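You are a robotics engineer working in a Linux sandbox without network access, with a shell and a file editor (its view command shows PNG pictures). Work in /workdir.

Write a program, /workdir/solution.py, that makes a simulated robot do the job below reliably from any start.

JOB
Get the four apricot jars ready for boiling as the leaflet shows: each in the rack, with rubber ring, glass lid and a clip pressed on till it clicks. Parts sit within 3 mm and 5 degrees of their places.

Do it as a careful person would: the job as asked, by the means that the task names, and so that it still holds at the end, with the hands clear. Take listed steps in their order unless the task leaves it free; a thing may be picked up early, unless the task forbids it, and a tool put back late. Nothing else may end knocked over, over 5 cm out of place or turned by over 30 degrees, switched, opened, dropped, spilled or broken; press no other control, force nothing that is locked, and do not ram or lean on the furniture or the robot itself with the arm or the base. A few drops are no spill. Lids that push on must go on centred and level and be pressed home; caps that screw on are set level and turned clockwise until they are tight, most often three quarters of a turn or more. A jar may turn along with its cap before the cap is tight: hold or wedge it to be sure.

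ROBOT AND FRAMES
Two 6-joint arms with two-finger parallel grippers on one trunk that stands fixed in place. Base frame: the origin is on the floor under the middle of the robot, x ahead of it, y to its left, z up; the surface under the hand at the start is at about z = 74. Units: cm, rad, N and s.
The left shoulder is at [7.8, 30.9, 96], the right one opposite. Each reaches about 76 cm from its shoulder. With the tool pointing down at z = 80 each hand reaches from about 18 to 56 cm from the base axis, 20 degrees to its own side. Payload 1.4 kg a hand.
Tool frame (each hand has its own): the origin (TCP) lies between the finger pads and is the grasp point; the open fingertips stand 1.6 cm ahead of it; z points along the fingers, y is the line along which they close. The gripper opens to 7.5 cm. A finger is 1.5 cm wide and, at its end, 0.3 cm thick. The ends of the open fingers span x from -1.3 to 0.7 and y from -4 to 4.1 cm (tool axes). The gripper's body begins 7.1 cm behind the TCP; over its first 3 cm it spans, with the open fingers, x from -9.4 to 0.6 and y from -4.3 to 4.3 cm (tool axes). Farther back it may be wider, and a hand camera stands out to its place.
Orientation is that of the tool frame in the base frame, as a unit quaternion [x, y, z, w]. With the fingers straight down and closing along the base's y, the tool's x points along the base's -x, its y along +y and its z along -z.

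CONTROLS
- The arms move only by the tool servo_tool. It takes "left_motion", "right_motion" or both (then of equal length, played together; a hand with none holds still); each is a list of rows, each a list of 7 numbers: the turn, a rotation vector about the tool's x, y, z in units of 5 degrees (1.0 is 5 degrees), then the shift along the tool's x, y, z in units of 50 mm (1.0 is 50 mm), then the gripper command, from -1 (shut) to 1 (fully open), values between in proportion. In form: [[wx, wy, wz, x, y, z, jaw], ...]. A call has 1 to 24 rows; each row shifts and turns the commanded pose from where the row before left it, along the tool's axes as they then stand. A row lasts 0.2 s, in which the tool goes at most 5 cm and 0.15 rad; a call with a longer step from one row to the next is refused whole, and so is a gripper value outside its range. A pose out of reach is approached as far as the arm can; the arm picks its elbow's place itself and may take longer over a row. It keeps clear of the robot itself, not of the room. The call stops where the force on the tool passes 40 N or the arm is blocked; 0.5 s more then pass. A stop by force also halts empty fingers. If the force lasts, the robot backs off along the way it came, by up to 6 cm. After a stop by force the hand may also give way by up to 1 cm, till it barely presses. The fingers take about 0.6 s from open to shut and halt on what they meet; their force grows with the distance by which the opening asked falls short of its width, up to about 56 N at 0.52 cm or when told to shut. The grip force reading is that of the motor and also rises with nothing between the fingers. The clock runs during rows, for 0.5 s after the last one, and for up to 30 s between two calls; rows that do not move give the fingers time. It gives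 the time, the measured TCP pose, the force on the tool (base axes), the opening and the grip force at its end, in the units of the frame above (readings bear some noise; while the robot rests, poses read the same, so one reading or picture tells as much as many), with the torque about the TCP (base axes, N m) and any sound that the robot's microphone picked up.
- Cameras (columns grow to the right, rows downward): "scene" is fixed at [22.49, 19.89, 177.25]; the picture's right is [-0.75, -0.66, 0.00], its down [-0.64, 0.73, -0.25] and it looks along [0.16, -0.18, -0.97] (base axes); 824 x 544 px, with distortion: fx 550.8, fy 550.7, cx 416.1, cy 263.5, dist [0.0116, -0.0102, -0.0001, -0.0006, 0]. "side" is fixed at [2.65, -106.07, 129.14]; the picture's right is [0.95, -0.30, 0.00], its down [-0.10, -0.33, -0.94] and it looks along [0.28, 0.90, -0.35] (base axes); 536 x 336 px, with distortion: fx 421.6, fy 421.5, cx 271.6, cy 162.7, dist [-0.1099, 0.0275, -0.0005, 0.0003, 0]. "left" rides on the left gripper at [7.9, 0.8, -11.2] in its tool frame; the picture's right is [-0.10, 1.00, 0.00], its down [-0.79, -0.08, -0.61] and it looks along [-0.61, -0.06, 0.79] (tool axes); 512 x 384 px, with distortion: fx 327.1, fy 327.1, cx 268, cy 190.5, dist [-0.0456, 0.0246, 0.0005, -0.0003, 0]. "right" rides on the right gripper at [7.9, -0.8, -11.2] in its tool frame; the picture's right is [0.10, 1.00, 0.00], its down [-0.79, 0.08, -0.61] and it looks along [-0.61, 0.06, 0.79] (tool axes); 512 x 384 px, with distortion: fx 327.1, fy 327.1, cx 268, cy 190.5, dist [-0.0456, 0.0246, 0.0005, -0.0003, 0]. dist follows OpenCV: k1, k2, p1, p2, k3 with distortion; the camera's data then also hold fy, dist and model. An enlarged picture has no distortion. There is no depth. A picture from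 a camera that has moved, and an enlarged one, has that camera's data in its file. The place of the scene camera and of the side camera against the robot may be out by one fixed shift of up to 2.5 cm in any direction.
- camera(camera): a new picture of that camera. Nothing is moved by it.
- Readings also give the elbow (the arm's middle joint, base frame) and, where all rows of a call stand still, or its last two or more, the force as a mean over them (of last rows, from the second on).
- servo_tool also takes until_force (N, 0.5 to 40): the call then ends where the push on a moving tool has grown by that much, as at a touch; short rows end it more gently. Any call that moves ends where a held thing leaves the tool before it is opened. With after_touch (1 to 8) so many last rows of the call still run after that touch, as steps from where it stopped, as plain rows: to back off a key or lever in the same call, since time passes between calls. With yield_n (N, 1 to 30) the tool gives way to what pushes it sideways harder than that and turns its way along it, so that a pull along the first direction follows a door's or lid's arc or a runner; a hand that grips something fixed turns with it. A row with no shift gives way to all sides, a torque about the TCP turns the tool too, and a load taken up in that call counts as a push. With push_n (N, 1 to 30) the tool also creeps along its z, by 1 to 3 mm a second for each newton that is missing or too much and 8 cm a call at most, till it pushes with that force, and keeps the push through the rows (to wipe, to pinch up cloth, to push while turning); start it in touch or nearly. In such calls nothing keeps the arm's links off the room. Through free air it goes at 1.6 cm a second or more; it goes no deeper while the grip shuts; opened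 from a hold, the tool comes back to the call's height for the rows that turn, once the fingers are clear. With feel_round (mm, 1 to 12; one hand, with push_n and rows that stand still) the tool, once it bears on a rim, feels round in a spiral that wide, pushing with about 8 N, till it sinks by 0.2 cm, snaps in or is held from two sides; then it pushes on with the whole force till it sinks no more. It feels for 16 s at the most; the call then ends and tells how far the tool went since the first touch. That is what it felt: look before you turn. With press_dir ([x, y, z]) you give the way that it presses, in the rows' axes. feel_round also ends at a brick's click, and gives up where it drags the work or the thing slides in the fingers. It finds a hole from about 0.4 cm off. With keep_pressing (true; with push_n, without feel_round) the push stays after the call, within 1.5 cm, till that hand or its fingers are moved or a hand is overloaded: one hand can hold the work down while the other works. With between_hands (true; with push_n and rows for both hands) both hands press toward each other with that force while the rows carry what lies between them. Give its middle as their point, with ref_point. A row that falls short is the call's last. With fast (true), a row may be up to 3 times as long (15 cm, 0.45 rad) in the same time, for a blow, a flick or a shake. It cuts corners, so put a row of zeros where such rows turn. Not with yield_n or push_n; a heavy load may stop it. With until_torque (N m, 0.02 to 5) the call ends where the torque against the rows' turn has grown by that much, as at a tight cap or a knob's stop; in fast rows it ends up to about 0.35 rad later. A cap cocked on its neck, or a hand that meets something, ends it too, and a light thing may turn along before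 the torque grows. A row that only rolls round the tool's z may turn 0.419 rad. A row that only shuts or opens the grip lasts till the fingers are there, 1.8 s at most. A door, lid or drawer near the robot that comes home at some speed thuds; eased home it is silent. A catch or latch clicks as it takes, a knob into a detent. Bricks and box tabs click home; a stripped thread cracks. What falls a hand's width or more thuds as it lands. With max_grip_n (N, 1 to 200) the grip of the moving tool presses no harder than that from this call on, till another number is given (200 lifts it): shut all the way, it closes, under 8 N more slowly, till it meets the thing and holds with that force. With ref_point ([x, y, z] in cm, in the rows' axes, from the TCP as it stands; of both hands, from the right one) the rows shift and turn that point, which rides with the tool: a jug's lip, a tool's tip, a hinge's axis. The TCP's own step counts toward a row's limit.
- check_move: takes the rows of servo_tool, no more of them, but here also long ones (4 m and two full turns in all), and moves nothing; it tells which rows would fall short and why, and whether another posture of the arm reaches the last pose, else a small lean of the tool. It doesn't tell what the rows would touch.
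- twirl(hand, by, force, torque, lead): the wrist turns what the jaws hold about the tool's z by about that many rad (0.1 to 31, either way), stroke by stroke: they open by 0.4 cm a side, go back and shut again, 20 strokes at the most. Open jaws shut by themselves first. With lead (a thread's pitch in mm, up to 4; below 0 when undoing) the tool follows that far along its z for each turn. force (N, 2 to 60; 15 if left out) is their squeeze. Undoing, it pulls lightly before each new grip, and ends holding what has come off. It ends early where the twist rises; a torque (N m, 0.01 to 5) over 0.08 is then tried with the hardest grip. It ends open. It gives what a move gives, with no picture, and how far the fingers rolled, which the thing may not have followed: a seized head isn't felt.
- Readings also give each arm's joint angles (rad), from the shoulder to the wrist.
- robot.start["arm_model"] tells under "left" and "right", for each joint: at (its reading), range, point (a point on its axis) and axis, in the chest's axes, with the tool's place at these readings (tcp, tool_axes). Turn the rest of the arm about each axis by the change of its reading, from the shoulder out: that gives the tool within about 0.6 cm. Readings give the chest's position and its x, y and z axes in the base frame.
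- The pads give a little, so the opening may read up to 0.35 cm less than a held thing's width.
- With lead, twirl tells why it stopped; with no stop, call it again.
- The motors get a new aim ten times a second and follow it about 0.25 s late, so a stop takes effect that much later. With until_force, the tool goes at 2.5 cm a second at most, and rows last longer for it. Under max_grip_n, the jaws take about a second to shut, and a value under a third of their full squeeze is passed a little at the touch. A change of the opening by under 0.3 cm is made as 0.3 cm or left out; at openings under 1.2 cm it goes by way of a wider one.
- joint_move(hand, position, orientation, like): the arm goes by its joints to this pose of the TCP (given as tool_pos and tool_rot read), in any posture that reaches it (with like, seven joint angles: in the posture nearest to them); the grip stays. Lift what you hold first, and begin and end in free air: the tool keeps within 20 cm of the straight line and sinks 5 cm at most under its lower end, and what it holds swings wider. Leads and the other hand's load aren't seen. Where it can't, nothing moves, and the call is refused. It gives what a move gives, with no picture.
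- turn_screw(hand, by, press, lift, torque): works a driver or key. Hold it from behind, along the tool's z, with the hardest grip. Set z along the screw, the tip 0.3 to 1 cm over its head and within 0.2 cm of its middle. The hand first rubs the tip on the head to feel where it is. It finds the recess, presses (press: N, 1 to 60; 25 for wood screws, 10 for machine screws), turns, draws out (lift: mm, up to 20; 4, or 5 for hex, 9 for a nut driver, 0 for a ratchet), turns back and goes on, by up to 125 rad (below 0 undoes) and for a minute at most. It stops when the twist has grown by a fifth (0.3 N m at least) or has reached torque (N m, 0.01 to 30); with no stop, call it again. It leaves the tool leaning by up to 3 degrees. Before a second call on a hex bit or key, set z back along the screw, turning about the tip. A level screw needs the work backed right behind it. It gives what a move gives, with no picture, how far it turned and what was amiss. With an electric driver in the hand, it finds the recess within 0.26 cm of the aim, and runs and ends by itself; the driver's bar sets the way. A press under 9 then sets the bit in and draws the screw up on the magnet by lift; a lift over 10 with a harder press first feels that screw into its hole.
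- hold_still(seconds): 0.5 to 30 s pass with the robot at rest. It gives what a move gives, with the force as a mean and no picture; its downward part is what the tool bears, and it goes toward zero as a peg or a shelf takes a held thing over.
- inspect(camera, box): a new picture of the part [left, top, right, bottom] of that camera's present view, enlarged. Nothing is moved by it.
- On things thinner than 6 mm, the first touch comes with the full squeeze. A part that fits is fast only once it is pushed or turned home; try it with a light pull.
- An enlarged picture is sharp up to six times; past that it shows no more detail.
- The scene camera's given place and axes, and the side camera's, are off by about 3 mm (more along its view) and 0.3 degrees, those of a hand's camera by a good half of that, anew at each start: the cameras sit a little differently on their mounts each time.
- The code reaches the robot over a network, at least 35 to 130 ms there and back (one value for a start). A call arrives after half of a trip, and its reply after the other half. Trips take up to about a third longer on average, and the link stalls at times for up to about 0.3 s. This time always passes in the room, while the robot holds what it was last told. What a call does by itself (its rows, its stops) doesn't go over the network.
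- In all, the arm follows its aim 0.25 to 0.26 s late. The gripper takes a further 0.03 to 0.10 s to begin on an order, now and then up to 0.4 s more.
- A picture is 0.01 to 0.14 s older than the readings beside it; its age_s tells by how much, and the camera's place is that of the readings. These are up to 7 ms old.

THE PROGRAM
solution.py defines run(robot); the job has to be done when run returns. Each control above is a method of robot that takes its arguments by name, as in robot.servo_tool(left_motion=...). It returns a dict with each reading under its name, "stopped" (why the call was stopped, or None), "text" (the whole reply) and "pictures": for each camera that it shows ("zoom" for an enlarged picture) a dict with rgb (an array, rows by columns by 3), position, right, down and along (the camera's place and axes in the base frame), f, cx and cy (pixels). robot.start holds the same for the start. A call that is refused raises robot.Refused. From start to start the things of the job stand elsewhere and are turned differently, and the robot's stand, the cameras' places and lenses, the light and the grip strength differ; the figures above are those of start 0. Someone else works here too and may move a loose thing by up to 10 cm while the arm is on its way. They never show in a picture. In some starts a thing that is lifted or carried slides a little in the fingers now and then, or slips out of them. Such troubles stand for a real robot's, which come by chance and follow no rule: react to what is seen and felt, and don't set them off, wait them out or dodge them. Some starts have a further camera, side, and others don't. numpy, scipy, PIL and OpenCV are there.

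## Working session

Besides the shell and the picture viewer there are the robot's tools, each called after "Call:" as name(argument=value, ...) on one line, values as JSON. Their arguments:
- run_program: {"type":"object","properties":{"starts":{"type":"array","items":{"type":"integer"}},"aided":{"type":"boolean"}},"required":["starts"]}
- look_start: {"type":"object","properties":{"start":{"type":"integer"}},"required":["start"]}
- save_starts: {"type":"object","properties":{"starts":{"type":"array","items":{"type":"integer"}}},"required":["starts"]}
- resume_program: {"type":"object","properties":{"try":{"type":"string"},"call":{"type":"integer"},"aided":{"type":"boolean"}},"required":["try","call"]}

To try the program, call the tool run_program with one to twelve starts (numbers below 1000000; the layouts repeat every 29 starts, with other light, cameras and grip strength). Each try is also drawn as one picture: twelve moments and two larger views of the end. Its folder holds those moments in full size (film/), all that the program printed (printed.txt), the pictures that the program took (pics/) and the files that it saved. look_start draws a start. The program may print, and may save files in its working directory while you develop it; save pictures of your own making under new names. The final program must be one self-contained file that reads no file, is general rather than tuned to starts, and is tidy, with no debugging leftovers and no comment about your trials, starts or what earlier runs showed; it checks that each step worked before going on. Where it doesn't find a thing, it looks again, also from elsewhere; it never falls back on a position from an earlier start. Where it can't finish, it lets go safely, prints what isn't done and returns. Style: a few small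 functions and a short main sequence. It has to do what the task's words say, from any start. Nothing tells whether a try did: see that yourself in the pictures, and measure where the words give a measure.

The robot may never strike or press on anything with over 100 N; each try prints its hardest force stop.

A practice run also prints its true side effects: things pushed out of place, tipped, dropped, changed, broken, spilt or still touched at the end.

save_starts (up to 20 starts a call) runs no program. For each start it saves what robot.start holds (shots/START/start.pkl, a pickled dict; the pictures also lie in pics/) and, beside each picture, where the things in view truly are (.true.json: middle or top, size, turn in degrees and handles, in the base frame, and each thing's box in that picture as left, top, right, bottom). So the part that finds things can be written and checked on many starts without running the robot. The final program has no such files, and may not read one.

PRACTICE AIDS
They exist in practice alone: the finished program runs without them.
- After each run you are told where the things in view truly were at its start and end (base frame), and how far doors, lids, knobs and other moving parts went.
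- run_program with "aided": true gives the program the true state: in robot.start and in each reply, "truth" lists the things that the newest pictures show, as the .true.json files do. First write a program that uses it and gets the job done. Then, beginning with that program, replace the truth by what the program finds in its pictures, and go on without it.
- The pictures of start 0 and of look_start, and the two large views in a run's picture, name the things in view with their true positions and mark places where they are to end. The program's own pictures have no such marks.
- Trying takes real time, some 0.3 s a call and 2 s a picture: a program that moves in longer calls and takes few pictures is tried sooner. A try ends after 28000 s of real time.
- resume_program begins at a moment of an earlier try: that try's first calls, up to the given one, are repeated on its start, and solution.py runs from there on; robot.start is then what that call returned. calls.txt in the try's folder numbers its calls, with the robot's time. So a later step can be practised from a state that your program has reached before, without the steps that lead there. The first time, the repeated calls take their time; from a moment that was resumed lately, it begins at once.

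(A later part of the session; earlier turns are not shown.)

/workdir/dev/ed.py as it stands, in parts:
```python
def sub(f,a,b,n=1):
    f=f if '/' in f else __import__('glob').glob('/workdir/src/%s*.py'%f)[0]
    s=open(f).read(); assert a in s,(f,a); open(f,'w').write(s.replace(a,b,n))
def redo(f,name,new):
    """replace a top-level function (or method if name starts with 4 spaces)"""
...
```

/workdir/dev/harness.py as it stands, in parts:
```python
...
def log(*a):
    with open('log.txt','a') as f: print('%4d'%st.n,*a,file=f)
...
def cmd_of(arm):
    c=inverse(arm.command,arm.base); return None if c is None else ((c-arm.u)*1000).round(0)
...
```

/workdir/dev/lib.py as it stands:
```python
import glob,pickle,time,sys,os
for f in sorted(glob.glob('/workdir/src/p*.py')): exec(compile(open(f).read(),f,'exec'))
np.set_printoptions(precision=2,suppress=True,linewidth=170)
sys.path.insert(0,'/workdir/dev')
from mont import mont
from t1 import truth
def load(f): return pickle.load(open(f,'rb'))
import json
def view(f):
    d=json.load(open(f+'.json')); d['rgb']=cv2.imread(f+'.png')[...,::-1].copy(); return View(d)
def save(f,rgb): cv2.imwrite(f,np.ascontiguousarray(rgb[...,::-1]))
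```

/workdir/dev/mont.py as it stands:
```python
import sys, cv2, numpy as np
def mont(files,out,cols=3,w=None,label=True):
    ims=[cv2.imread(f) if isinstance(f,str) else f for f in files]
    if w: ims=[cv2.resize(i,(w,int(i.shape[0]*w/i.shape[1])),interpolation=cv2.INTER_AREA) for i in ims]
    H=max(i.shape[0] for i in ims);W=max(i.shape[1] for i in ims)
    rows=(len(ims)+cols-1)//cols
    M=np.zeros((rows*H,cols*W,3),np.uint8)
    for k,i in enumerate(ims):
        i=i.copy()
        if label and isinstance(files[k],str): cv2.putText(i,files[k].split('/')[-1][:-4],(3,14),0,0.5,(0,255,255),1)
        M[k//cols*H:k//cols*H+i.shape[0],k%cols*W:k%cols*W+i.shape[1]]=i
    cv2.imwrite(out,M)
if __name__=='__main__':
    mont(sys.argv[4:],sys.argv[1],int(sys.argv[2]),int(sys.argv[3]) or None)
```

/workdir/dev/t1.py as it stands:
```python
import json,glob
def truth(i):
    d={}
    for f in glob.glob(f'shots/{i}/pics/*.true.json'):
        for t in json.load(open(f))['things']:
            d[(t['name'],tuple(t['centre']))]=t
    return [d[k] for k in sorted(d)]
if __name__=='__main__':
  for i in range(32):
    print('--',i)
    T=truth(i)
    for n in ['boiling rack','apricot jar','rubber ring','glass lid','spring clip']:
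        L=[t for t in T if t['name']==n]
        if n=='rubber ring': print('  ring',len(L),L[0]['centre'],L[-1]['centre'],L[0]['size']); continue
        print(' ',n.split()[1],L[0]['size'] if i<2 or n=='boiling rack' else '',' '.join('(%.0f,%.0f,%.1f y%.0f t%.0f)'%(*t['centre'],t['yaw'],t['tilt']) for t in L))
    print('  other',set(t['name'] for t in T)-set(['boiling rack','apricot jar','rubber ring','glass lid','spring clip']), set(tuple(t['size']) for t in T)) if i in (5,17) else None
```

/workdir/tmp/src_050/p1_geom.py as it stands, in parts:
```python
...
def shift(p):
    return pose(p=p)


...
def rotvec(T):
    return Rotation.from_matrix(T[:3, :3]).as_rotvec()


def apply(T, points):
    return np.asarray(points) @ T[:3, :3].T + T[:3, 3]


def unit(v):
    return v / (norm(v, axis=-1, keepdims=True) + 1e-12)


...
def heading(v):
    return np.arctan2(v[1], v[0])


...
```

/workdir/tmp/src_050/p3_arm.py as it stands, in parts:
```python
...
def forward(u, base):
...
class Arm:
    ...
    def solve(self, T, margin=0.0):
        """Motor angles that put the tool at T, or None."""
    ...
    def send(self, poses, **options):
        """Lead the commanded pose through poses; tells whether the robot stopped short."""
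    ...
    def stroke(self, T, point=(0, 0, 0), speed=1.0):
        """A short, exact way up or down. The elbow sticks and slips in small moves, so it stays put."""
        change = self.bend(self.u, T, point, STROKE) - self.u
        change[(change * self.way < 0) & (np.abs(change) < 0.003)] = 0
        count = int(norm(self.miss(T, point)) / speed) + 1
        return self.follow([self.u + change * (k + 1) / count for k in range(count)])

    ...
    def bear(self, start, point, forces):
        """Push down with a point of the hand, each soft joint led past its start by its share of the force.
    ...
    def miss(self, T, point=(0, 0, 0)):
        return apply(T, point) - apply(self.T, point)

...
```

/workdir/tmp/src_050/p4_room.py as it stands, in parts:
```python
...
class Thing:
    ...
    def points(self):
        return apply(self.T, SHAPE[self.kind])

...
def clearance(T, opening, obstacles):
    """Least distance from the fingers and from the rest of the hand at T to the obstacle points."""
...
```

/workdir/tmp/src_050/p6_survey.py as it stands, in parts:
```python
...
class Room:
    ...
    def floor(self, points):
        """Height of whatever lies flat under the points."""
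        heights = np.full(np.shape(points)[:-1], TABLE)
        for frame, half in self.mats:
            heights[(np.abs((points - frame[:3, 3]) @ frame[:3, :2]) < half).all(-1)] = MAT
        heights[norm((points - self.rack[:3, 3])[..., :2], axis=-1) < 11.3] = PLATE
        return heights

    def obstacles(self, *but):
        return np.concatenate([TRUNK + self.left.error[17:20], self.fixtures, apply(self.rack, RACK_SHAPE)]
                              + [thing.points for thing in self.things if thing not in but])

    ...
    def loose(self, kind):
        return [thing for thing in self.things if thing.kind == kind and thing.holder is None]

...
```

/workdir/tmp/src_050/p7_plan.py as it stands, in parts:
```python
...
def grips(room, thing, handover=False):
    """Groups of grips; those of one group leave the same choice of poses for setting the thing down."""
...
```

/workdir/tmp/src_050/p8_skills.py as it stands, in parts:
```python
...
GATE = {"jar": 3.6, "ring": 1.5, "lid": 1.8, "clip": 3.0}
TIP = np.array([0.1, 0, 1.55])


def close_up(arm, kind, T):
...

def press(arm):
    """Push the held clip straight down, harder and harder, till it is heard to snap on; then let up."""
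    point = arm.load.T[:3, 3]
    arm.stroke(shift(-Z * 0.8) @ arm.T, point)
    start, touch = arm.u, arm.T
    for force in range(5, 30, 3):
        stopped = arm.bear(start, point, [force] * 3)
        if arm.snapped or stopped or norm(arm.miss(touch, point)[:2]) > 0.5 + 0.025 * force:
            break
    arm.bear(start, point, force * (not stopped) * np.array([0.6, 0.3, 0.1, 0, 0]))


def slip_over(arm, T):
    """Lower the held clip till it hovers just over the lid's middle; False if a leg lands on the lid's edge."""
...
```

```bash
cd /workdir && sed -n 595,640p runs/050_start68/log.txt | cut -c1-200; echo ...; sed -n 1322,1340p runs/050_start68/log.txt | cut -c1-200; for r in 050_start95 049_start66; do grep -B6 -A3 "blocked" runs/$r/log.txt | cut -c1-170; done; sed -n 120,160p dev/harness.py; grep -n "servo_tool" runs/050_start68/calls.txt | sed -n 420,424p | cut -c1-300
```

```text
 616      f travel  n19 want [ -117.   542. -1455.   819.  -116.  -128.] short [-3.  2. -0. -8. -3. -4.] p [60.23 -0.36 90.41] cmd [ -6.  27. -21.  11. -12. -16.] F [-4.5, -1.7, -0.8]
 617   load clip #0 s0.23 (0.23) w6.55 d [-0.06  0.   -0.29] r [ 1. -1.  1.] tilt 4.1
 618   see true_seat  lid  s0.38 d [-0.25 -0.25 -0.13] r1 tilt 1.0 err [-0.12 -0.1  -0.13] T 0 
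 618   seat d [-0.25 -0.25 -0.13]
 619      f go      n2 want [-12. -16.  39. -30. -37. -36.] short [-1. -1. -9. -3.  2. -7.] p [60.13 -0.63 90.03] cmd [ -5. -39.  11. -20.  -8. -19.] F [6.8, 3.5, 1.1]
 620      f stroke  n4 want [  0.  57.   0. -32.  11.  -9.] short [-0.  2.  1.  2.  2.  1.] p [60.38 -0.58 86.93] cmd [ -4.  27.   2. -17.  17. -15.] F [-1.0, -0.4, 1.1]
 621      f trim    n1 want [0. 0. 0. 4. 4. 0.] short [-0. -0. -2.  1.  3.  4.] p [60.29 -0.64 86.8 ] cmd [ -4.   1.  -1.  20.  19. -12.] F [2.2, 1.4, 0.1]
 622   load clip #0 s0.24 (0.24) w6.55 d [ 0.11 -0.01 -0.12] r [2. 1. 2.] tilt 0.8
 623   see true_seat  lid  s0.38 d [-0.15 -0.11  0.01] r2 tilt 0.3 err [-0.02  0.04  0.01] T 0 
 623   seat d [-0.15 -0.11  0.01]
 624      f go      n2 want [ -9. -34.  41. -40. -40. -34.] short [-4.  3. -2. -0. -5. -2.] p [60.47 -0.47 88.04] cmd [ -8. -35.  12. -18. -14. -17.] F [5.6, 3.7, 0.0]
 625      f stroke  n2 want [  0.  27.   0. -17.   7.  -8.] short [-1.  3.  1. -3. -2.  2.] p [60.53 -0.53 86.56] cmd [ -4.  30.   0. -21.  16. -15.] F [-1.2, -1.0, 1.2]
 626      f stroke  n4 want [  0.  41.   0. -22.   0.   0.] short [-0. -1. -0. -0. -2.  1.] p [60.53 -0.55 84.29] cmd [ -4.  26.  -0. -20.  15. -14.] F [-2.4, -0.8, 0.2]
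 627      f stroke  n1 want [  0.  10.   0. -10.   1.   0.] short [-0.  2.  0. -5. -1. -2.] p [60.54 -0.54 83.86] cmd [ -4.  28.   0. -25.  16. -18.] F [-2.2, -2.2, 0.8]
 628      f trim    n1 want [ 0.  0.  0. -4.  0. -2.] short [ 0.  0.  1. -0.  1.  0.] p [60.63 -0.5  83.95] cmd [ -4.   2.   1. -23.  17. -15.] F [-2.4, -0.5, -0.1]
 628   slip True [-0.01 -0.02 -0.54] [ 0.9  0.7 -0. ] F [-2.4, -0.5, -0.1]
 629      f stroke  n1 want [ 0. 15.  0. -9.  0.  0.] short [-0.  3.  0. 10. -4.  3.] p [60.87 -0.44 83.49] cmd [ -4.  30.   1. -13.  12. -12.] F [-2.8, -1.3, 0.3]
 630     bear 5 [-0.13  0.03 -0.22] [-0.2, 0.1, 3.5]
 631     bear 8 [-0.13  0.09 -0.3 ] [1.7, 1.2, 8.7]
 632     bear 11 [-0.17  0.07 -0.42] [-2.3, -1.5, 9.7]
 633    STOP stopped in row 3 (right hand): the arm was blocked; the commanded pose is now the measured one
 633     bear 14 [ 0.01  0.17 -0.11] [0.3, 0.9, 1.6]
 634     bear 0 [ 0.03  0.18 -0.06] [0.7, 0.6, 0.9]
 635      f stroke  n3 want [  0. -69.   0.  38.   0.  -0.] short [ 1. -6. -1. -7. -1.  6.] p [60.78 -0.43 86.94] cmd [ -3. -42.   0.  13.  15.  -9.] F [2.7, 2.2, -0.6]
 637      f stroke  n1 want [  0.   0.   0.   6. -11.   9.] short [ 0. -0. -0. -9.  5.  0.] p [60.45 -0.53 86.77] cmd [-3.  1.  0. 10. -6. 12.] F [-1.4, -0.8, 0.6]
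 638      f trim    n1 want [  0.   0.   0. -10.   9.   1.] short [-0. -0.  0. -9. -1.  1.] p [60.5  -0.59 86.81] cmd [ -4.   1.   1. -26.  16.  13.] F [-0.7, -0.3, 0.2]
 639      f trim    n1 want [ 0.  0.  0. -8. -1.  1.] short [ 0. -0. -0. -7. -2. -1.] p [60.54 -0.6  86.82] cmd [ -4.   1.   0. -29.  15.  11.] F [-3.3, -2.3, -0.3]
 640      f trim    n1 want [ 0.  0.  0. -7. -7. -1.] short [ 0.  0.  0. -5. -2. -2.] p [60.57 -0.57 86.84] cmd [ -3.   1.   1. -31. -10.  11.] F [-1.6, 0.3, 0.4]
 641      f trim    n1 want [ 0.  0.  0. -5. -2. -2.] short [ 0. -0.  1.  8.  1.  4.] p [60.78 -0.42 87.01] cmd [ -3.   1.   1. -21.  -8. -12.] F [-1.5, -0.6, 0.0]
 642   load clip #0 s0.26 (0.26) w6.55 d [-0.05 -0.    0.08] r [-1. -0. -1.] tilt 2.8
 643   see true_seat  lid  s0.38 d [-0.1  -0.13  0.12] r2 tilt 0.5 err [0.03 0.03 0.12] T 0 
 643   seat d [-0.1  -0.13  0.12]
 644      f stroke  n1 want [ 0.  2.  0. 16. 10. 30.] short [ 0.  0.  1.  1. -1.  1.] p [60.57 -0.56 86.76] cmd [-4. 27.  2. 15. 15. 14.] F [-1.1, -0.9, 0.0]
 645      f trim    n1 want [ 0.  0.  0.  3. -2.  1.] short [ 0.  0.  1.  1.  0. -1.] p [60.54 -0.56 86.78] cmd [-3.  2.  3. 15. -9. 12.] F [2.9, 1.9, 1.0]
 646      f stroke  n4 want [  0.  36.   0. -21.  -1.   0.] short [-0.  2. -0. 10. -1. -3.] p [60.73 -0.42 84.91] cmd [ -4.  29.   2. -15.  -9.   9.] F [-0.4, 0.2, 1.5]
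 647      f stroke  n1 want [ 0. 16.  0.  0.  0. -6.] short [-0.  2.  1.  4. -1.  3.] p [60.67 -0.48 84.13] cmd [ -4.  30.   3. -15. -10. -10.] F [-0.1, 1.2, 1.0]
 648      f trim    n1 want [0. 0. 0. 7. 0. 5.] short [-0. -0.  0.  7.  1.  2.] p [60.67 -0.46 84.14] cmd [-4.  1.  3. 22. -8. 15.] F [2.7, 1.4, 0.5]
 649      f trim    n1 want [0. 0. 0. 7. 1. 2.] short [ 0. -0. -1. -2. -2. -5.] p [60.54 -0.57 84.01] cmd [-3.  1.  2. 17. 14.  9.] F [-0.6, 1.3, -0.4]
 649   slip True [ 0.03  0.04 -0.46] [-0.3  0.7  0.3] F [-0.6, 1.3, -0.4]
 650      f stroke  n1 want [  0.  15.   0. -10.   0.   0.] short [ 0.  5.  0. -1. -1. -4.] p [60.59 -0.56 83.51] cmd [ -3.  33.   3. -20.  13.   7.] F [-1.6, -0.5, 1.5]
 651     bear 5 [-0.09  0.12 -0.05] [0.6, -0.1, 4.5]
 652     bear 8 [-0.12  0.09 -0.24] [-1.0, -0.3, 8.0]
 653     bear 11 [-0.2   0.04 -0.41] [-0.2, -0.3, 10.0]
 654    STOP stopped in row 3 (right hand): the arm was blocked; the commanded pose is now the measured one
 654     bear 14 [ 0.01  0.14 -0.14] [0.1, 0.9, 1.6]
 655     bear 0 [ 0.06  0.04 -0.07] [2.6, 2.1, 2.1]
...
1327   seat d [-0.19  0.17  0.12]
1328      f stroke  n1 want [ 0. 13.  0.  1.  5. -4.] short [ -0.  -2.  -4. -12.  -2.  -1.] p [59.54  9.9  86.8 ] cmd [  8.  30. -14.   0.  13. -10.] F [-1.5, -0.4, 0.8]
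1329      f trim    n1 want [  0.   0.   0. -15.  -2.  -1.] short [ 0.  2.  7. -7.  2.  2.] p [59.92  9.78 87.26] cmd [  8.  11.  -6. -15.  -7.  -7.] F [-5.2, 3.0, -0.5]
1330      f stroke  n3 want [  0.  38.   0. -18.   0.   0.] short [-0. -6. -1.  1. -2.  1.] p [59.89  9.76 84.85] cmd [  8.  25.  -9. -11. -10.  -7.] F [-6.2, 2.6, -0.7]
1331      f stroke  n1 want [ 0.  8.  0. -5.  0.  0.] short [-0.  4.  1. -1. -1.  2.] p [59.96  9.72 84.71] cmd [  8.  30.  -8. -13.  -9.  -6.] F [-1.1, 0.5, 0.1]
1331   slip True [-0.05  0.03 -0.65] [ 0.8 -0.  -0.2] F [-1.1, 0.5, 0.1]
1332      f stroke  n1 want [ 0. 15.  0. -8. -0. -0.] short [-0.  1.  1. -6.  1. -1.] p [59.88  9.79 83.95] cmd [  8.  28.  -7. -18.  -7.  -9.] F [-3.8, 1.6, 1.1]
1333     bear 5 [-0.03 -0.1  -0.08] [-0.7, 0.1, 4.8]
1334     bear 8 [-0.08 -0.17 -0.18] [-0.3, 0.8, 6.6]
1335     bear 11 [-0.06 -0.11 -0.3 ] [3.0, -2.4, 13.2]
1336     bear 14 [-0.14 -0.05 -0.46] [-5.5, 1.4, 12.3]
1337     bear 17 [-0.21 -0.01 -0.62] [-3.8, -0.3, 15.7]
1338     bear 20 [-0.25 -0.02 -0.77] [-0.7, -0.5, 18.8]
1339     bear 23 [-0.29  0.03 -0.96] [-1.2, -0.9, 22.6]
1340    STOP stopped in row 3 (left hand): the arm was blocked; the commanded pose is now the measured one
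1340     bear 26 [ 0.06 -0.09 -0.07] [-3.6, 0.3, 3.4]
1341     bear 0 [-0.03 -0.07  0.  ] [-5.5, 2.5, 0.8]
1342      f stroke  n3 want [  0. -78.   0.  32.   0.   0.] short [ -1. -13.   1.  -3.   0.  -0.] p [59.74  9.83 87.32] cmd [  7. -50.  -7.   2.  -8.  -8.] F [2.9, -1.5, -0.1]
1344      f stroke  n1 want [0. 6. 0. 0. 7. 0.] short [-1. -4. -0. -0. -6.  2.] p [59.8   9.75 87.3 ] cmd [ 7. 23. -8.  5.  7. -7.] F [-4.3, 2.1, 0.5]
 521     bear 11 [-0.18 -0.02 -0.22] [-1.1, 1.1, 8.7]
 522     bear 14 [-0.21 -0.11 -0.3 ] [-2.6, 1.8, 11.6]
 523     bear 17 [-0.23 -0.05 -0.34] [-3.5, 1.4, 15.5]
 524     bear 20 [-0.33  0.02 -0.39] [-2.7, 2.8, 18.9]
 525     bear 23 [-0.39  0.05 -0.44] [-3.8, 2.9, 21.4]
 526     bear 26 [-0.5   0.19 -0.72] [-3.9, 3.4, 25.8]
 527    STOP stopped in row 3 (left hand): the arm was blocked; the commanded pose is now the measured one
 527     bear 29 [ 0.12 -0.15 -0.33] [2.4, -1.1, 4.2]
 528     bear 0 [ 0.15 -0.18 -0.18] [2.6, -1.0, 1.8]
 529      f stroke  n3 want [  0. -75.   0.  34.   0.   0.] short [  1. -26.  -1. -27.  -0.  -1.] p [57.87  7.1  86.05] cmd [ -9. -54.  -4. -13. -15. -12.] F [-0.6, 0.1, 
 701     bear 11 [-0.23  0.02 -0.25] [-1.5, 0.5, 8.9]
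 702     bear 14 [-0.32  0.02 -0.27] [0.4, 0.5, 12.1]
 703     bear 17 [-0.33  0.08 -0.32] [-1.6, 1.2, 14.3]
 704     bear 20 [-0.38  0.12 -0.37] [-2.3, 1.2, 19.6]
 705     bear 23 [-0.42  0.1  -0.43] [-5.1, 2.0, 21.4]
 706     bear 26 [-0.4   0.22 -0.8 ] [-5.0, 3.2, 24.5]
 707    STOP stopped in row 3 (left hand): the arm was blocked; the commanded pose is now the measured one
 707     bear 29 [ 0.26 -0.11 -0.26] [2.2, -1.2, 0.6]
 708     bear 0 [ 0.29 -0.08 -0.21] [2.5, 0.1, 0.9]
 709      f stroke  n3 want [  0. -75.   0.  39.   0.   0.] short [ -1.  -9.  -3. -16.   4.  -0.] p [58.11  7.28 87.11] cmd [  5. -41.   3.  -3. -12.   7.] F [3.1, -2.3, 
    if moves:
        st.moves=0
        def cnt(*a):
            st.moves+=1
            if st.moves>moves: raise Enough
        hook("advance",before=cnt)
    st.most=most
    robot=Count(robot)
    if limit:
        f=G['open_steps']; G['open_steps']=lambda room: [s for s in f(room) if limit(s)]
    if resume:
        room,st.off=load('/workdir/runs/%s/cp/%d.pkl'%resume); st.n=resume[1]
        for o in (room.scene,room.left,room.right): o.robot=robot
        room.left.other,room.right.other=room.right,room.left
        if not hasattr(room,'fixtures'): room.fixtures=np.r_[room.leaflet,fence(room.mats)]
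        for a in (room.left,room.right):
            if fresh: a.lead=np.outer([0,1,-1],FRICTION)
            if isinstance(a.lead,dict): a.lead=np.array([0*FRICTION,a.lead[1],a.lead[-1]]); a.way=a.way.astype(int); a.snapped=False
        cls=G['Room']; gr=G['get_ready']; G['Room']=lambda robot: room; G['get_ready']=lambda room: G.update(Room=cls,get_ready=gr)
    try: G['run'](robot)
    except Enough: pass
    except Exception: log(traceback.format_exc()); raise
    finally: log('END t %.0f cpu %.0f wall %.0f'%(st.t,time.process_time(),time.time()-st.t0))
def survey_only(robot):
    robot=Count(robot); st.most=99
    room=Room(robot)
    for arm in (room.left,room.right): arm.resync(); arm.go(PARK[arm.side])
    room.survey()
    for t in room.things:
        tr=true_near(t.kind,bbc(t)); log(t.kind,t.middle.round(1),'s%.2f c%.2f tilt %.0f'%(t.score,t.colour,t.tilt/DEG),*(('err',(bbc(t)-tr['p']).round(1),tr['tilt']) if tr else ('NOTRUTH',)))
    st.n=0; checkpoint(room)
def at_press(robot,resume,fn):
    """run till the press, checkpoint there, then call fn(room,arm)"""
    def press(arm,*a):
        checkpoint(st.room); fn(st.room,arm,*a); raise Enough
    G['press']=press; hook('advance',before=lambda room,*a: setattr(st,'room',room))
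    run(robot,resume=resume,most=1)
def from_cp(robot,resume,fn):
    robot=Count(robot); st.most=99
    room,st.off=load('/workdir/runs/%s/cp/%d.pkl'%resume); st.n=resume[1]; st.room=room
    for o in (room.scene,room.left,room.right): o.robot=robot
540:540 884.3 s servo_tool
541:541 885.6 s servo_tool
542:542 890.6 s servo_tool
544:544 892.7 s servo_tool
545:545 898.5 s servo_tool
```

```bash
cd /workdir && cat dev/stub.sh; sed -n 160,175p dev/harness.py; sed -n 575,594p runs/050_start68/log.txt | grep -v " f " | cut -c1-200; ls dev; cat dev/ed.py 2>/dev/null | head -40; cat dev/lib.py | head -30
```

```text
#!/bin/bash
cat > /workdir/solution.py <<F
import os; os.environ['OMP_NUM_THREADS']='1'; os.environ['OPENBLAS_NUM_THREADS']='1'
import sys; sys.path.insert(0,'/workdir/dev')
import harness
def run(robot): harness.$1
F
/workdir/dev/py -c "import solution" && echo stub ok
    for o in (room.scene,room.left,room.right): o.robot=robot
    fn(room)
st.trace=False
def cmd_of(arm):
    c=inverse(arm.command,arm.base); return None if c is None else ((c-arm.u)*1000).round(0)
def tau_of(arm):
    T=forward(arm.u,arm.base); J=[]
    for n in np.eye(6)*1e-5:
        U=forward(arm.u+n,arm.base); J.append(np.r_[(U-T)[:3,3]/100,rotvec(U@inv(T))]/1e-5)
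    return (-np.array(J)@np.r_[arm.reply[arm.side+'_contact_force'],arm.reply[arm.side+'_ft_torque']]/STIFFNESS*1000).round(0)
def after_follow(r,arm,path,**k):
    if st.trace and len(path):
        who=sys._getframe(2).f_code.co_name
        log('     f %-7s n%d'%(who,len(path)),'want',((path[-1]-st.u0)*1000).round(0),'short',((path[-1]-arm.u)*1000).round(0),'p',arm.T[:3,3].round(2),'cmd',cmd_of(arm),'F',arm.reply[arm.side+'_contact_force'])
hook('follow',after_follow,lambda arm,*a,**k: setattr(st,'u0',arm.u),owner=Arm)
def far_test(robot):
 597   see approach   clip s0.31 d [0.12 0.17 0.22] r1 tilt 0.5 
 603   see pick       clip s0.29 d [-0.02  0.14  0.07] r3 tilt 2.4 
 613   lowered miss [-0.07 -0.07 -0.04] [ 0.1  0.7 -0. ] F [-0.1, 0.5, -1.4]
 614   hold right 6.55 miss [-0.06 -0.06 -0.03]
__pycache__
arm0.py
b1.py
base.py
c1.py
c2.py
d1.py
d2.py
d3.py
d4.py
d5.py
d6.py
dry.py
dryall.sh
ed.py
exp.py
f1.py
f2.py
f3.py
f4.py
h1.py
h2.py
harness.py
j1.py
k1.py
k2.py
kin.py
l1.py
l2.py
last.sh
lf.py
lg.sh
lib.py
m1.py
m2.py
mont.py
p1.py
py
r1.py
r2.py
r3.py
r4.py
r5.py
reach.py
s1.py
stub.sh
t1.py
t2.py
tr.sh
why.py
x1.py
def sub(f,a,b,n=1):
    f=f if '/' in f else __import__('glob').glob('/workdir/src/%s*.py'%f)[0]
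    s=open(f).read(); assert a in s,(f,a); open(f,'w').write(s.replace(a,b,n))
def redo(f,name,new):
    """replace a top-level function (or method if name starts with 4 spaces)"""
    import re
    f=f if '/' in f else __import__('glob').glob('/workdir/src/%s*.py'%f)[0]
    s=open(f).read(); ind=name[:len(name)-len(name.lstrip())]
    a=re.search(r'^%sdef %s\('%(ind,name.strip()),s,re.M).start()
    m=re.search(r'\n\n+(?=%s)'%(r' {0,4}\S' if ind else r'\S'),s[a:])
    b=a+m.start()+1 if m else len(s)
    open(f,'w').write(s[:a]+new.lstrip('\n')+s[b:])
import glob,pickle,time,sys,os
for f in sorted(glob.glob('/workdir/src/p*.py')): exec(compile(open(f).read(),f,'exec'))
np.set_printoptions(precision=2,suppress=True,linewidth=170)
sys.path.insert(0,'/workdir/dev')
from mont import mont
from t1 import truth
def load(f): return pickle.load(open(f,'rb'))
import json
def view(f):
    d=json.load(open(f+'.json')); d['rgb']=cv2.imread(f+'.png')[...,::-1].copy(); return View(d)
def save(f,rgb): cv2.imwrite(f,np.ascontiguousarray(rgb[...,::-1]))
```

```bash
cd /workdir && cat >> dev/harness.py <<'E'

def press_exp(room,arm):
    point = arm.load.T[:3, 3]
    arm.stroke(shift(-Z * 0.8) @ arm.T, point)
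    start=arm.u
    def show(tag):
        log(tag,'moved',apply(forward(arm.u,arm.base),point)-apply(forward(start,arm.base),point),'F',arm.reply[arm.side+'_contact_force'],'off',(arm.command-arm.read)[:3,3],'rot',rotvec(arm.command@inv(arm.read))/DEG,'cmd',cmd_of(arm),'t',arm.reply['t'],'snap',arm.snapped)
        log('    ',repr([l for l in arm.reply['text'].split('\n') if not l.startswith(('t:','left_','right_','chest'))]))
    for f in (5,8,11): arm.bear(start,point,[f]*3); show('step %d'%f)
    arm.bear(start,point,[14,14,14,14,11]); show('pulse14')
    arm.bear(start,point,[11,14,17,17,17,14,11]); show('pulse17')
    arm.bear(start,point,[11,14,17,20,20,20,17,14,11]); show('pulse20')
    arm.bear(start,point,[11,14,17,20,23,23,23,20,17,14,11]); show('pulse23')
    arm.bear(start,point,[5,8,11,11]); show('back 11')
    way=(arm.command-arm.read)[:3,3]
    arm.send([arm.command]*10,push_n=20,press_dir=(unit(way)@arm.command[:3,:3]).tolist()); show('push20')
    arm.send([arm.command]*20,push_n=25,press_dir=(unit(way)@arm.command[:3,:3]).tolist()); show('push25')
    arm.send([arm.command]*2); show('after')
E
dev/stub.sh 'at_press(robot,("050_start68",592),harness.press_exp)'
```

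```text
stub ok
```

Call:
resume_program(try="050_start68", call=592, aided=true)

```text
start 68: the program ran to its end; ended at 1053 s after 47 calls; force stops 0; side effects: boil clip3 is still touched; picture: runs/051_start68/film.png
truly, at the start (base frame, cm): boiling rack middle [57.5, 3.8, 76.4], turned -86.0 degrees; apricot jar middle [38.8, 23.7, 79.0], turned -90.0 degrees; rubber ring middle [38.8, 33.5, 75.9], turned -90.0 degrees; glass lid middle [38.7, -10.7, 75.2], turned -176.0 degrees; apricot jar middle [46.6, 23.7, 79.0], turned -90.0 degrees; rubber ring middle [46.6, 33.5, 75.9], turned -90.0 degrees; glass lid middle [46.6, -15.5, 75.4], turned -90.0 degrees; apricot jar middle [54.4, 23.7, 79.0], turned -90.0 degrees; rubber ring middle [54.4, 33.5, 75.9], turned -90.0 degrees; glass lid middle [55.0, -14.7, 75.4], turned 110.0 degrees; apricot jar middle [63.8, 25.1, 79.0], turned -150.0 degrees; rubber ring middle [62.2, 33.5, 75.9], turned -90.0 degrees; glass lid middle [69.0, -20.5, 74.6], turned 111.0 degrees; spring clip middle [45.4, -28.2, 75.6], turned 1.0 degrees; spring clip middle [59.9, -24.4, 75.6], turned 105.0 degrees; spring clip middle [48.0, -35.2, 74.8], turned 162.0 degrees
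truly, at the end (base frame, cm): boiling rack middle [57.5, 3.8, 76.4], turned -86.0 degrees; apricot jar middle [62.9, -0.9, 79.1], turned -118.0 degrees; rubber ring middle [52.8, -1.7, 82.5], turned -134.0 degrees; glass lid middle [62.1, 9.2, 83.3], turned -157.0 degrees; apricot jar middle [52.7, -1.7, 79.1], turned -120.0 degrees; rubber ring middle [63.0, -1.0, 82.6], turned -106.0 degrees; glass lid middle [63.0, -0.9, 83.3], turned -58.0 degrees; apricot jar middle [62.2, 9.2, 79.1], turned -98.0 degrees; rubber ring middle [52.2, 8.5, 82.5], turned -120.0 degrees; glass lid middle [52.8, -1.7, 83.3], turned 132.0 degrees; apricot jar middle [52.2, 8.5, 79.1], turned -173.0 degrees; rubber ring middle [62.2, 9.1, 82.5], turned -102.0 degrees; glass lid middle [52.1, 8.4, 83.3], turned 133.0 degrees; spring clip middle [45.3, -28.3, 75.6], turned 1.0 degrees; spring clip middle [59.8, -24.4, 75.6], turned 105.0 degrees; spring clip middle [39.2, -2.0, 74.8], turned -150.0 degrees
```

```bash
cd /workdir && grep -v " f " runs/051_start68/log.txt | grep -v "  bear" | tail -32 | cut -c1-330
```

```text
 614   load clip #0 s0.24 (0.24) w6.55 d [-0.06 -0.01 -0.29] r [-1. -0.  0.] tilt 4.0
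 615   see true_seat  lid  s0.38 d [-0.09 -0.22 -0.18] r1 tilt 1.2 err [ 0.04 -0.06 -0.18] T 0 
 615   seat d [-0.09 -0.22 -0.18]
 619   load clip #0 s0.23 (0.23) w6.55 d [-0.02 -0.    0.01] r [-1.  2. -0.] tilt 0.3
 620   see true_seat  lid  s0.39 d [-0.11 -0.25 -0.08] r4 tilt 0.8 err [ 0.03 -0.1  -0.08] T 0 
 620   seat d [-0.11 -0.25 -0.08]
 627   slip True [ 0.   -0.11 -0.28] [ 0.5 -1.2 -0.2] F [-2.7, -1.0, -0.1]
 629 step 5 moved [-0.09  0.09 -0.04] F [1.1, 1.2, 5.6] off [-1.86 -0.99 -3.81] rot [-2.87  5.76  0.14] cmd [-1. 45. 15. 53. -9.  2.] t 1032.0 snap False
 629      ["right joints allow a turn about the tool's z of: [1.745, -2.443]"]
 630 step 8 moved [-0.15  0.1  -0.16] F [-2.8, 0.0, 6.9] off [-3.04 -1.58 -5.79] rot [-4.4   8.93  0.26] cmd [ -1.  66.  30.  78. -14.   3.] t 1033.2 snap False
 630      ["right joints allow a turn about the tool's z of: [1.745, -2.443]"]
 631 step 11 moved [-0.2   0.12 -0.28] F [0.1, 1.0, 12.7] off [-4.31 -2.25 -7.69] rot [-5.95 12.33  0.46] cmd [ -2.  91.  34. 113. -22.   3.] t 1034.6 snap False
 631      ["right joints allow a turn about the tool's z of: [1.745, -2.443]"]
 632 pulse14 moved [-0.19  0.12 -0.3 ] F [-2.8, -0.7, 13.9] off [-4.33 -2.25 -7.67] rot [-5.95 12.33  0.46] cmd [ -2.  91.  34. 114. -22.   3.] t 1036.1 snap False
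 632      ["right joints allow a turn about the tool's z of: [1.745, -2.443]"]
 633 pulse17 moved [-0.2   0.14 -0.29] F [-6.0, -2.9, 9.5] off [-4.31 -2.26 -7.68] rot [-5.95 12.23  0.47] cmd [ -2.  88.  42. 107. -22.   2.] t 1038.1 snap False
 633      ["right joints allow a turn about the tool's z of: [1.745, -2.443]"]
 634    SOUND heard: snap
 634 pulse20 moved [-0.22  0.21 -0.38] F [-4.9, -2.1, 10.4] off [-4.27 -2.33 -7.58] rot [-5.97 12.09  0.59] cmd [ -3.  80.  54.  99. -22.  -2.] t 1040.6 snap True
 634      ["right joints allow a turn about the tool's z of: [1.745, -2.443]", 'heard: snap']
 635 pulse23 moved [-0.23  0.18 -0.4 ] F [-3.2, -0.2, 12.9] off [-4.29 -2.32 -7.58] rot [-5.86 12.09  0.62] cmd [ -3.  81.  53. 100. -24.  -1.] t 1043.3 snap True
 635      ["right joints allow a turn about the tool's z of: [1.745, -2.443]"]
 636 back 11 moved [-0.24  0.18 -0.37] F [0.3, 1.6, 13.0] off [-4.27 -2.31 -7.6 ] rot [-5.87 12.2   0.61] cmd [ -3.  85.  46. 105. -25.  -1.] t 1044.9 snap True
 636      ["right joints allow a turn about the tool's z of: [1.745, -2.443]"]
 637 push20 moved [-0.37  0.14 -0.57] F [-0.7, 1.6, 17.7] off [-4.18 -2.29 -7.38] rot [-7.07 15.54  0.47] cmd [  -7.  179. -180.  300.  -35.    6.] t 1047.5 snap True
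 637      ["right joints allow a turn about the tool's z of: [1.745, -2.443]"]
 638    STOP stopped in row 20 (right hand): the arm was blocked; the commanded pose is now the measured one
 638 push25 moved [-0.32  0.11 -0.44] F [-3.0, -0.4, 5.0] off [0. 0. 0.] rot [-0.  0.  0.] cmd [-0.  0. -1.  0. -0.  0.] t 1052.4 snap True
 638      ["right joints allow a turn about the tool's z of: [1.745, -2.443]", 'stops so far: 1', 'stopped in row 20 (right hand): the arm was blocked; the commanded pose is now the measured one']
 639 after moved [-0.34  0.18 -0.29] F [-3.7, -1.1, 3.8] off [ 0.   -0.08 -0.16] rot [0.1  0.16 0.05] cmd [-2.  2. -0. -0. -4.  1.] t 1053.4 snap True
 639      ["right joints allow a turn about the tool's z of: [1.745, -2.443]", 'stops so far: 1']
 639 END t 1053 cpu 3 wall 1205
```

```bash
cd /workdir && cat > tmp/e.py <<'E'
from ed import *
redo('p8','press','''
def press(arm):
    """Give the held clip short, straight pushes, each harder than the last, till it is heard to snap on; then let up."""
    point = arm.load.T[:3, 3]
    arm.stroke(shift(-Z * 0.8) @ arm.T, point)
    start, touch = arm.u, arm.T
    for count in range(1, len(PUSHES) + 1):
        rising = PUSHES[:count]
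        stopped = arm.bear(start, point, rising + rising[-1:] + rising[::-1])
        if arm.snapped or stopped or norm(arm.miss(touch, point)[:2]) > 0.75:
            break
    arm.bear(start, point, (not stopped) * np.array([5, 2, 0, 0]))
''')
sub('p8','TIP = np.array([0.1, 0, 1.55])\n','TIP = np.array([0.1, 0, 1.55])\nPUSHES = list(range(8, 30, 3))\n')
E
dev/py tmp/e.py; ls runs/050_start81/cp | sort -n | tail -3; grep -v " f " runs/050_start81/log.txt | tail -12 | cut -c1-200; cat dev/why.py | head -30
cat > tmp/a.py <<'E'
from lib import *
f=sorted(glob.glob('/workdir/runs/050_start81/cp/*.pkl'),key=lambda f:int(f.split('/')[-1][:-4]))[-1]
room,off=load(f); print(off, room.left.error[17:20], room.right.error[17:20], room.left.base, room.right.base)
for th in room.loose('clip'):
    print(th.middle, th.tilt/DEG, th.T[:3,:3].round(2), th.points.min(0))
    obs=room.obstacles(th)
    for arm in (room.right,room.left):
        rows=[]
        for grp in grips(room,th):
            for g in grp:
                T=th.T@g.T; u=arm.solve(T,0.05)
                if u is not None:
                    tips = apply(T, np.concatenate([(FINGER_LOWS + Y * g.opening / 2) * [1, side, 1] for side in (1, -1)]))
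                    rows.append((clearance(T,g.opening,obs),(tips[:, 2] - room.floor(tips)).min(),heading(T[:3,1])/DEG-90,np.arccos(-T[2,2])/DEG,g.opening,g.T[2,1]>0 and g.T[0, 2] * g.T[0, 0] < -0.1))
        rows.sort(key=lambda r:-min(r[0][0]-0.25,r[0][1]-0.8,r[1]+0.55))
        print(arm.side,len(rows))
        for r in rows[:8]: print(np.round(r[0],2),np.round(r[1:],2))
E
dev/py tmp/a.py
```

```text
683.pkl
688.pkl
693.pkl
 683 PLAN none clip
 683 TROUBLE/PRINT no clip can be taken
 686 rack [40.99 18.7  74.9 ] 89.9 [ 1.   -0.31  0.  ]
 687 SURVEY [('jar', 0, 0), ('ring', 0, 0), ('lid', 0, 0), ('clip', 1, 0)]
 688 PLAN none clip
 688 TROUBLE/PRINT no clip can be taken
 691 rack [40.99 18.7  74.9 ] 89.9 [ 1.   -0.31  0.  ]
 692 SURVEY [('jar', 0, 0), ('ring', 0, 0), ('lid', 0, 0), ('clip', 1, 0)]
 693 PLAN none clip
 693 TROUBLE/PRINT no clip can be taken
 693 END t 1256 cpu 230 wall 2660
 693 END t 1256 cpu 230 wall 2660
from lib import *
import lib
def why(room,arm,T,opening,obstacles):
    u=arm.solve(T,0.05)
    if u is None:
        u=arm.solve(T,-9); return 'far' if u is None else 'j%d'%np.argmin(np.minimum(u-LOWEST,HIGHEST-u))
    tips=apply(T,np.concatenate([(FINGER_LOWS+Y*opening/2)*[1,s,1] for s in (1,-1)])); f,b=clearance(T,opening,obstacles); h=(tips[:,2]-room.floor(tips)).min()
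    return 'fingers' if f<0.25 else 'body' if b<0.8 else 'height' if h<-0.55 else 'ok'
ims=[]
def draw(r,tag):
    im=np.full((420,520,3),255,np.uint8); P=lambda p:(int(260-(p[1]-5)*4.5),int(420-(p[0]-10)*5*0.9))
    for fr,h in r.mats: cv2.fillConvexPoly(im,np.array([P(p) for p in apply(fr,np.array([(1,1,0),(1,-1,0),(-1,-1,0),(-1,1,0)])*np.r_[h,0])]),(255,220,190))
    for p in r.obstacles():
        if p[2]<90: cv2.circle(im,P(p),1,(0,0,0) if p[2]<78 else (150,150,150),-1)
    return im,P
if __name__=='__main__':
  for a in sys.argv[1:]:
    i,k=a.split('_'); r=load('/workdir/tmp/fail%s.pkl'%a); im,P=draw(r,a)
    for th in r.loose(k):
        for arm in (r.left,r.right):
            obs=r.obstacles(th); print(a,th.middle.round(1),'t%.0f'%(th.tilt/DEG),arm.side,dict(collections.Counter(why(r,arm,th.T@g.T,g.opening,obs) for G in grips(r,th) for g in G)))
        sp=list(itertools.islice(free_spots(r,th,(38,-22) if k=='clip' else (37,0)),5)); print('   spots',np.round(sp).tolist())
        for s in sp: cv2.circle(im,P(s),4,(0,0,255),-1)
    cv2.putText(im,a,(5,20),0,0.7,(0,0,255),2); ims.append(im)
  mont(ims,'/workdir/tmp/m.png',3)
[ 1.   -0.31  0.  ] [ 1.74 -0.5  -0.39] [ 0.29  0.01 -0.18] [ 5.99 29.99 96.  ] [  5.99 -30.01  96.  ]
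[19.48 -7.31 75.03] 99.16567086189494 [[-0.66 -0.22 -0.72]
 [-0.74 -0.01  0.67]
 [-0.15  0.98 -0.16]] [ 16.91 -10.99  73.7 ]
right 83
[0.08 0.21] [ 0.32 50.54 26.05  2.3   0.  ]
[-0.14  0.18] [ 0.35 50.54 21.4   2.3   0.  ]
[-0.4   0.23] [ 0.39 50.54 17.36  2.3   0.  ]
[-0.38 -0.29] [ 0.53 48.75 22.84  2.3   0.  ]
[-0.61 -0.4 ] [ 0.64 48.75  5.96  2.3   0.  ]
[-0.61 -0.41] [ 0.69 48.75  2.17  2.3   0.  ]
[-0.39 -0.5 ] [ 0.43 50.54 14.47  2.3   0.  ]
[-0.48 -0.51] [ 0.6  48.75 11.49  2.3   0.  ]
left 97
[0.08 0.21] [ 0.32 50.54 26.05  2.3   0.  ]
[-0.14  0.18] [ 0.35 50.54 21.4   2.3   0.  ]
[-0.4   0.23] [ 0.39 50.54 17.36  2.3   0.  ]
[-0.38 -0.29] [ 0.53 48.75 22.84  2.3   0.  ]
[-0.93 -0.48] [   0.69 -131.25    2.17    2.3     0.  ]
[-0.48 -0.51] [ 0.6  48.75 11.49  2.3   0.  ]
[-0.38 -0.52] [ 0.56 48.75 17.15  2.3   0.  ]
[-0.56 -0.69] [ 0.4  46.99 24.33  2.3   0.  ]
```

```bash
cd /workdir && ls shots/23/pics/ runs/050_start81/film | head -30; dev/py dev/mont.py tmp/m.png 2 700 $(ls runs/050_start81/pics/*scene*.png | tail -1) $(ls shots/*/pics/*side*.png | head -1)
```

```text
runs/050_start81/film:
00_0s.png
01_40s.png
02_105s.png
03_180s.png
04_287s.png
05_453s.png
06_722s.png
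07_889s.png
08_1094s.png
09_1180s.png
10_1218s.png
11_1256s.png

shots/23/pics/:
000_left.json
000_left.png
000_left.true.json
000_right.json
000_right.png
000_right.true.json
000_scene.json
000_scene.png
000_scene.true.json
000_side.json
000_side.png
000_side.true.json
```

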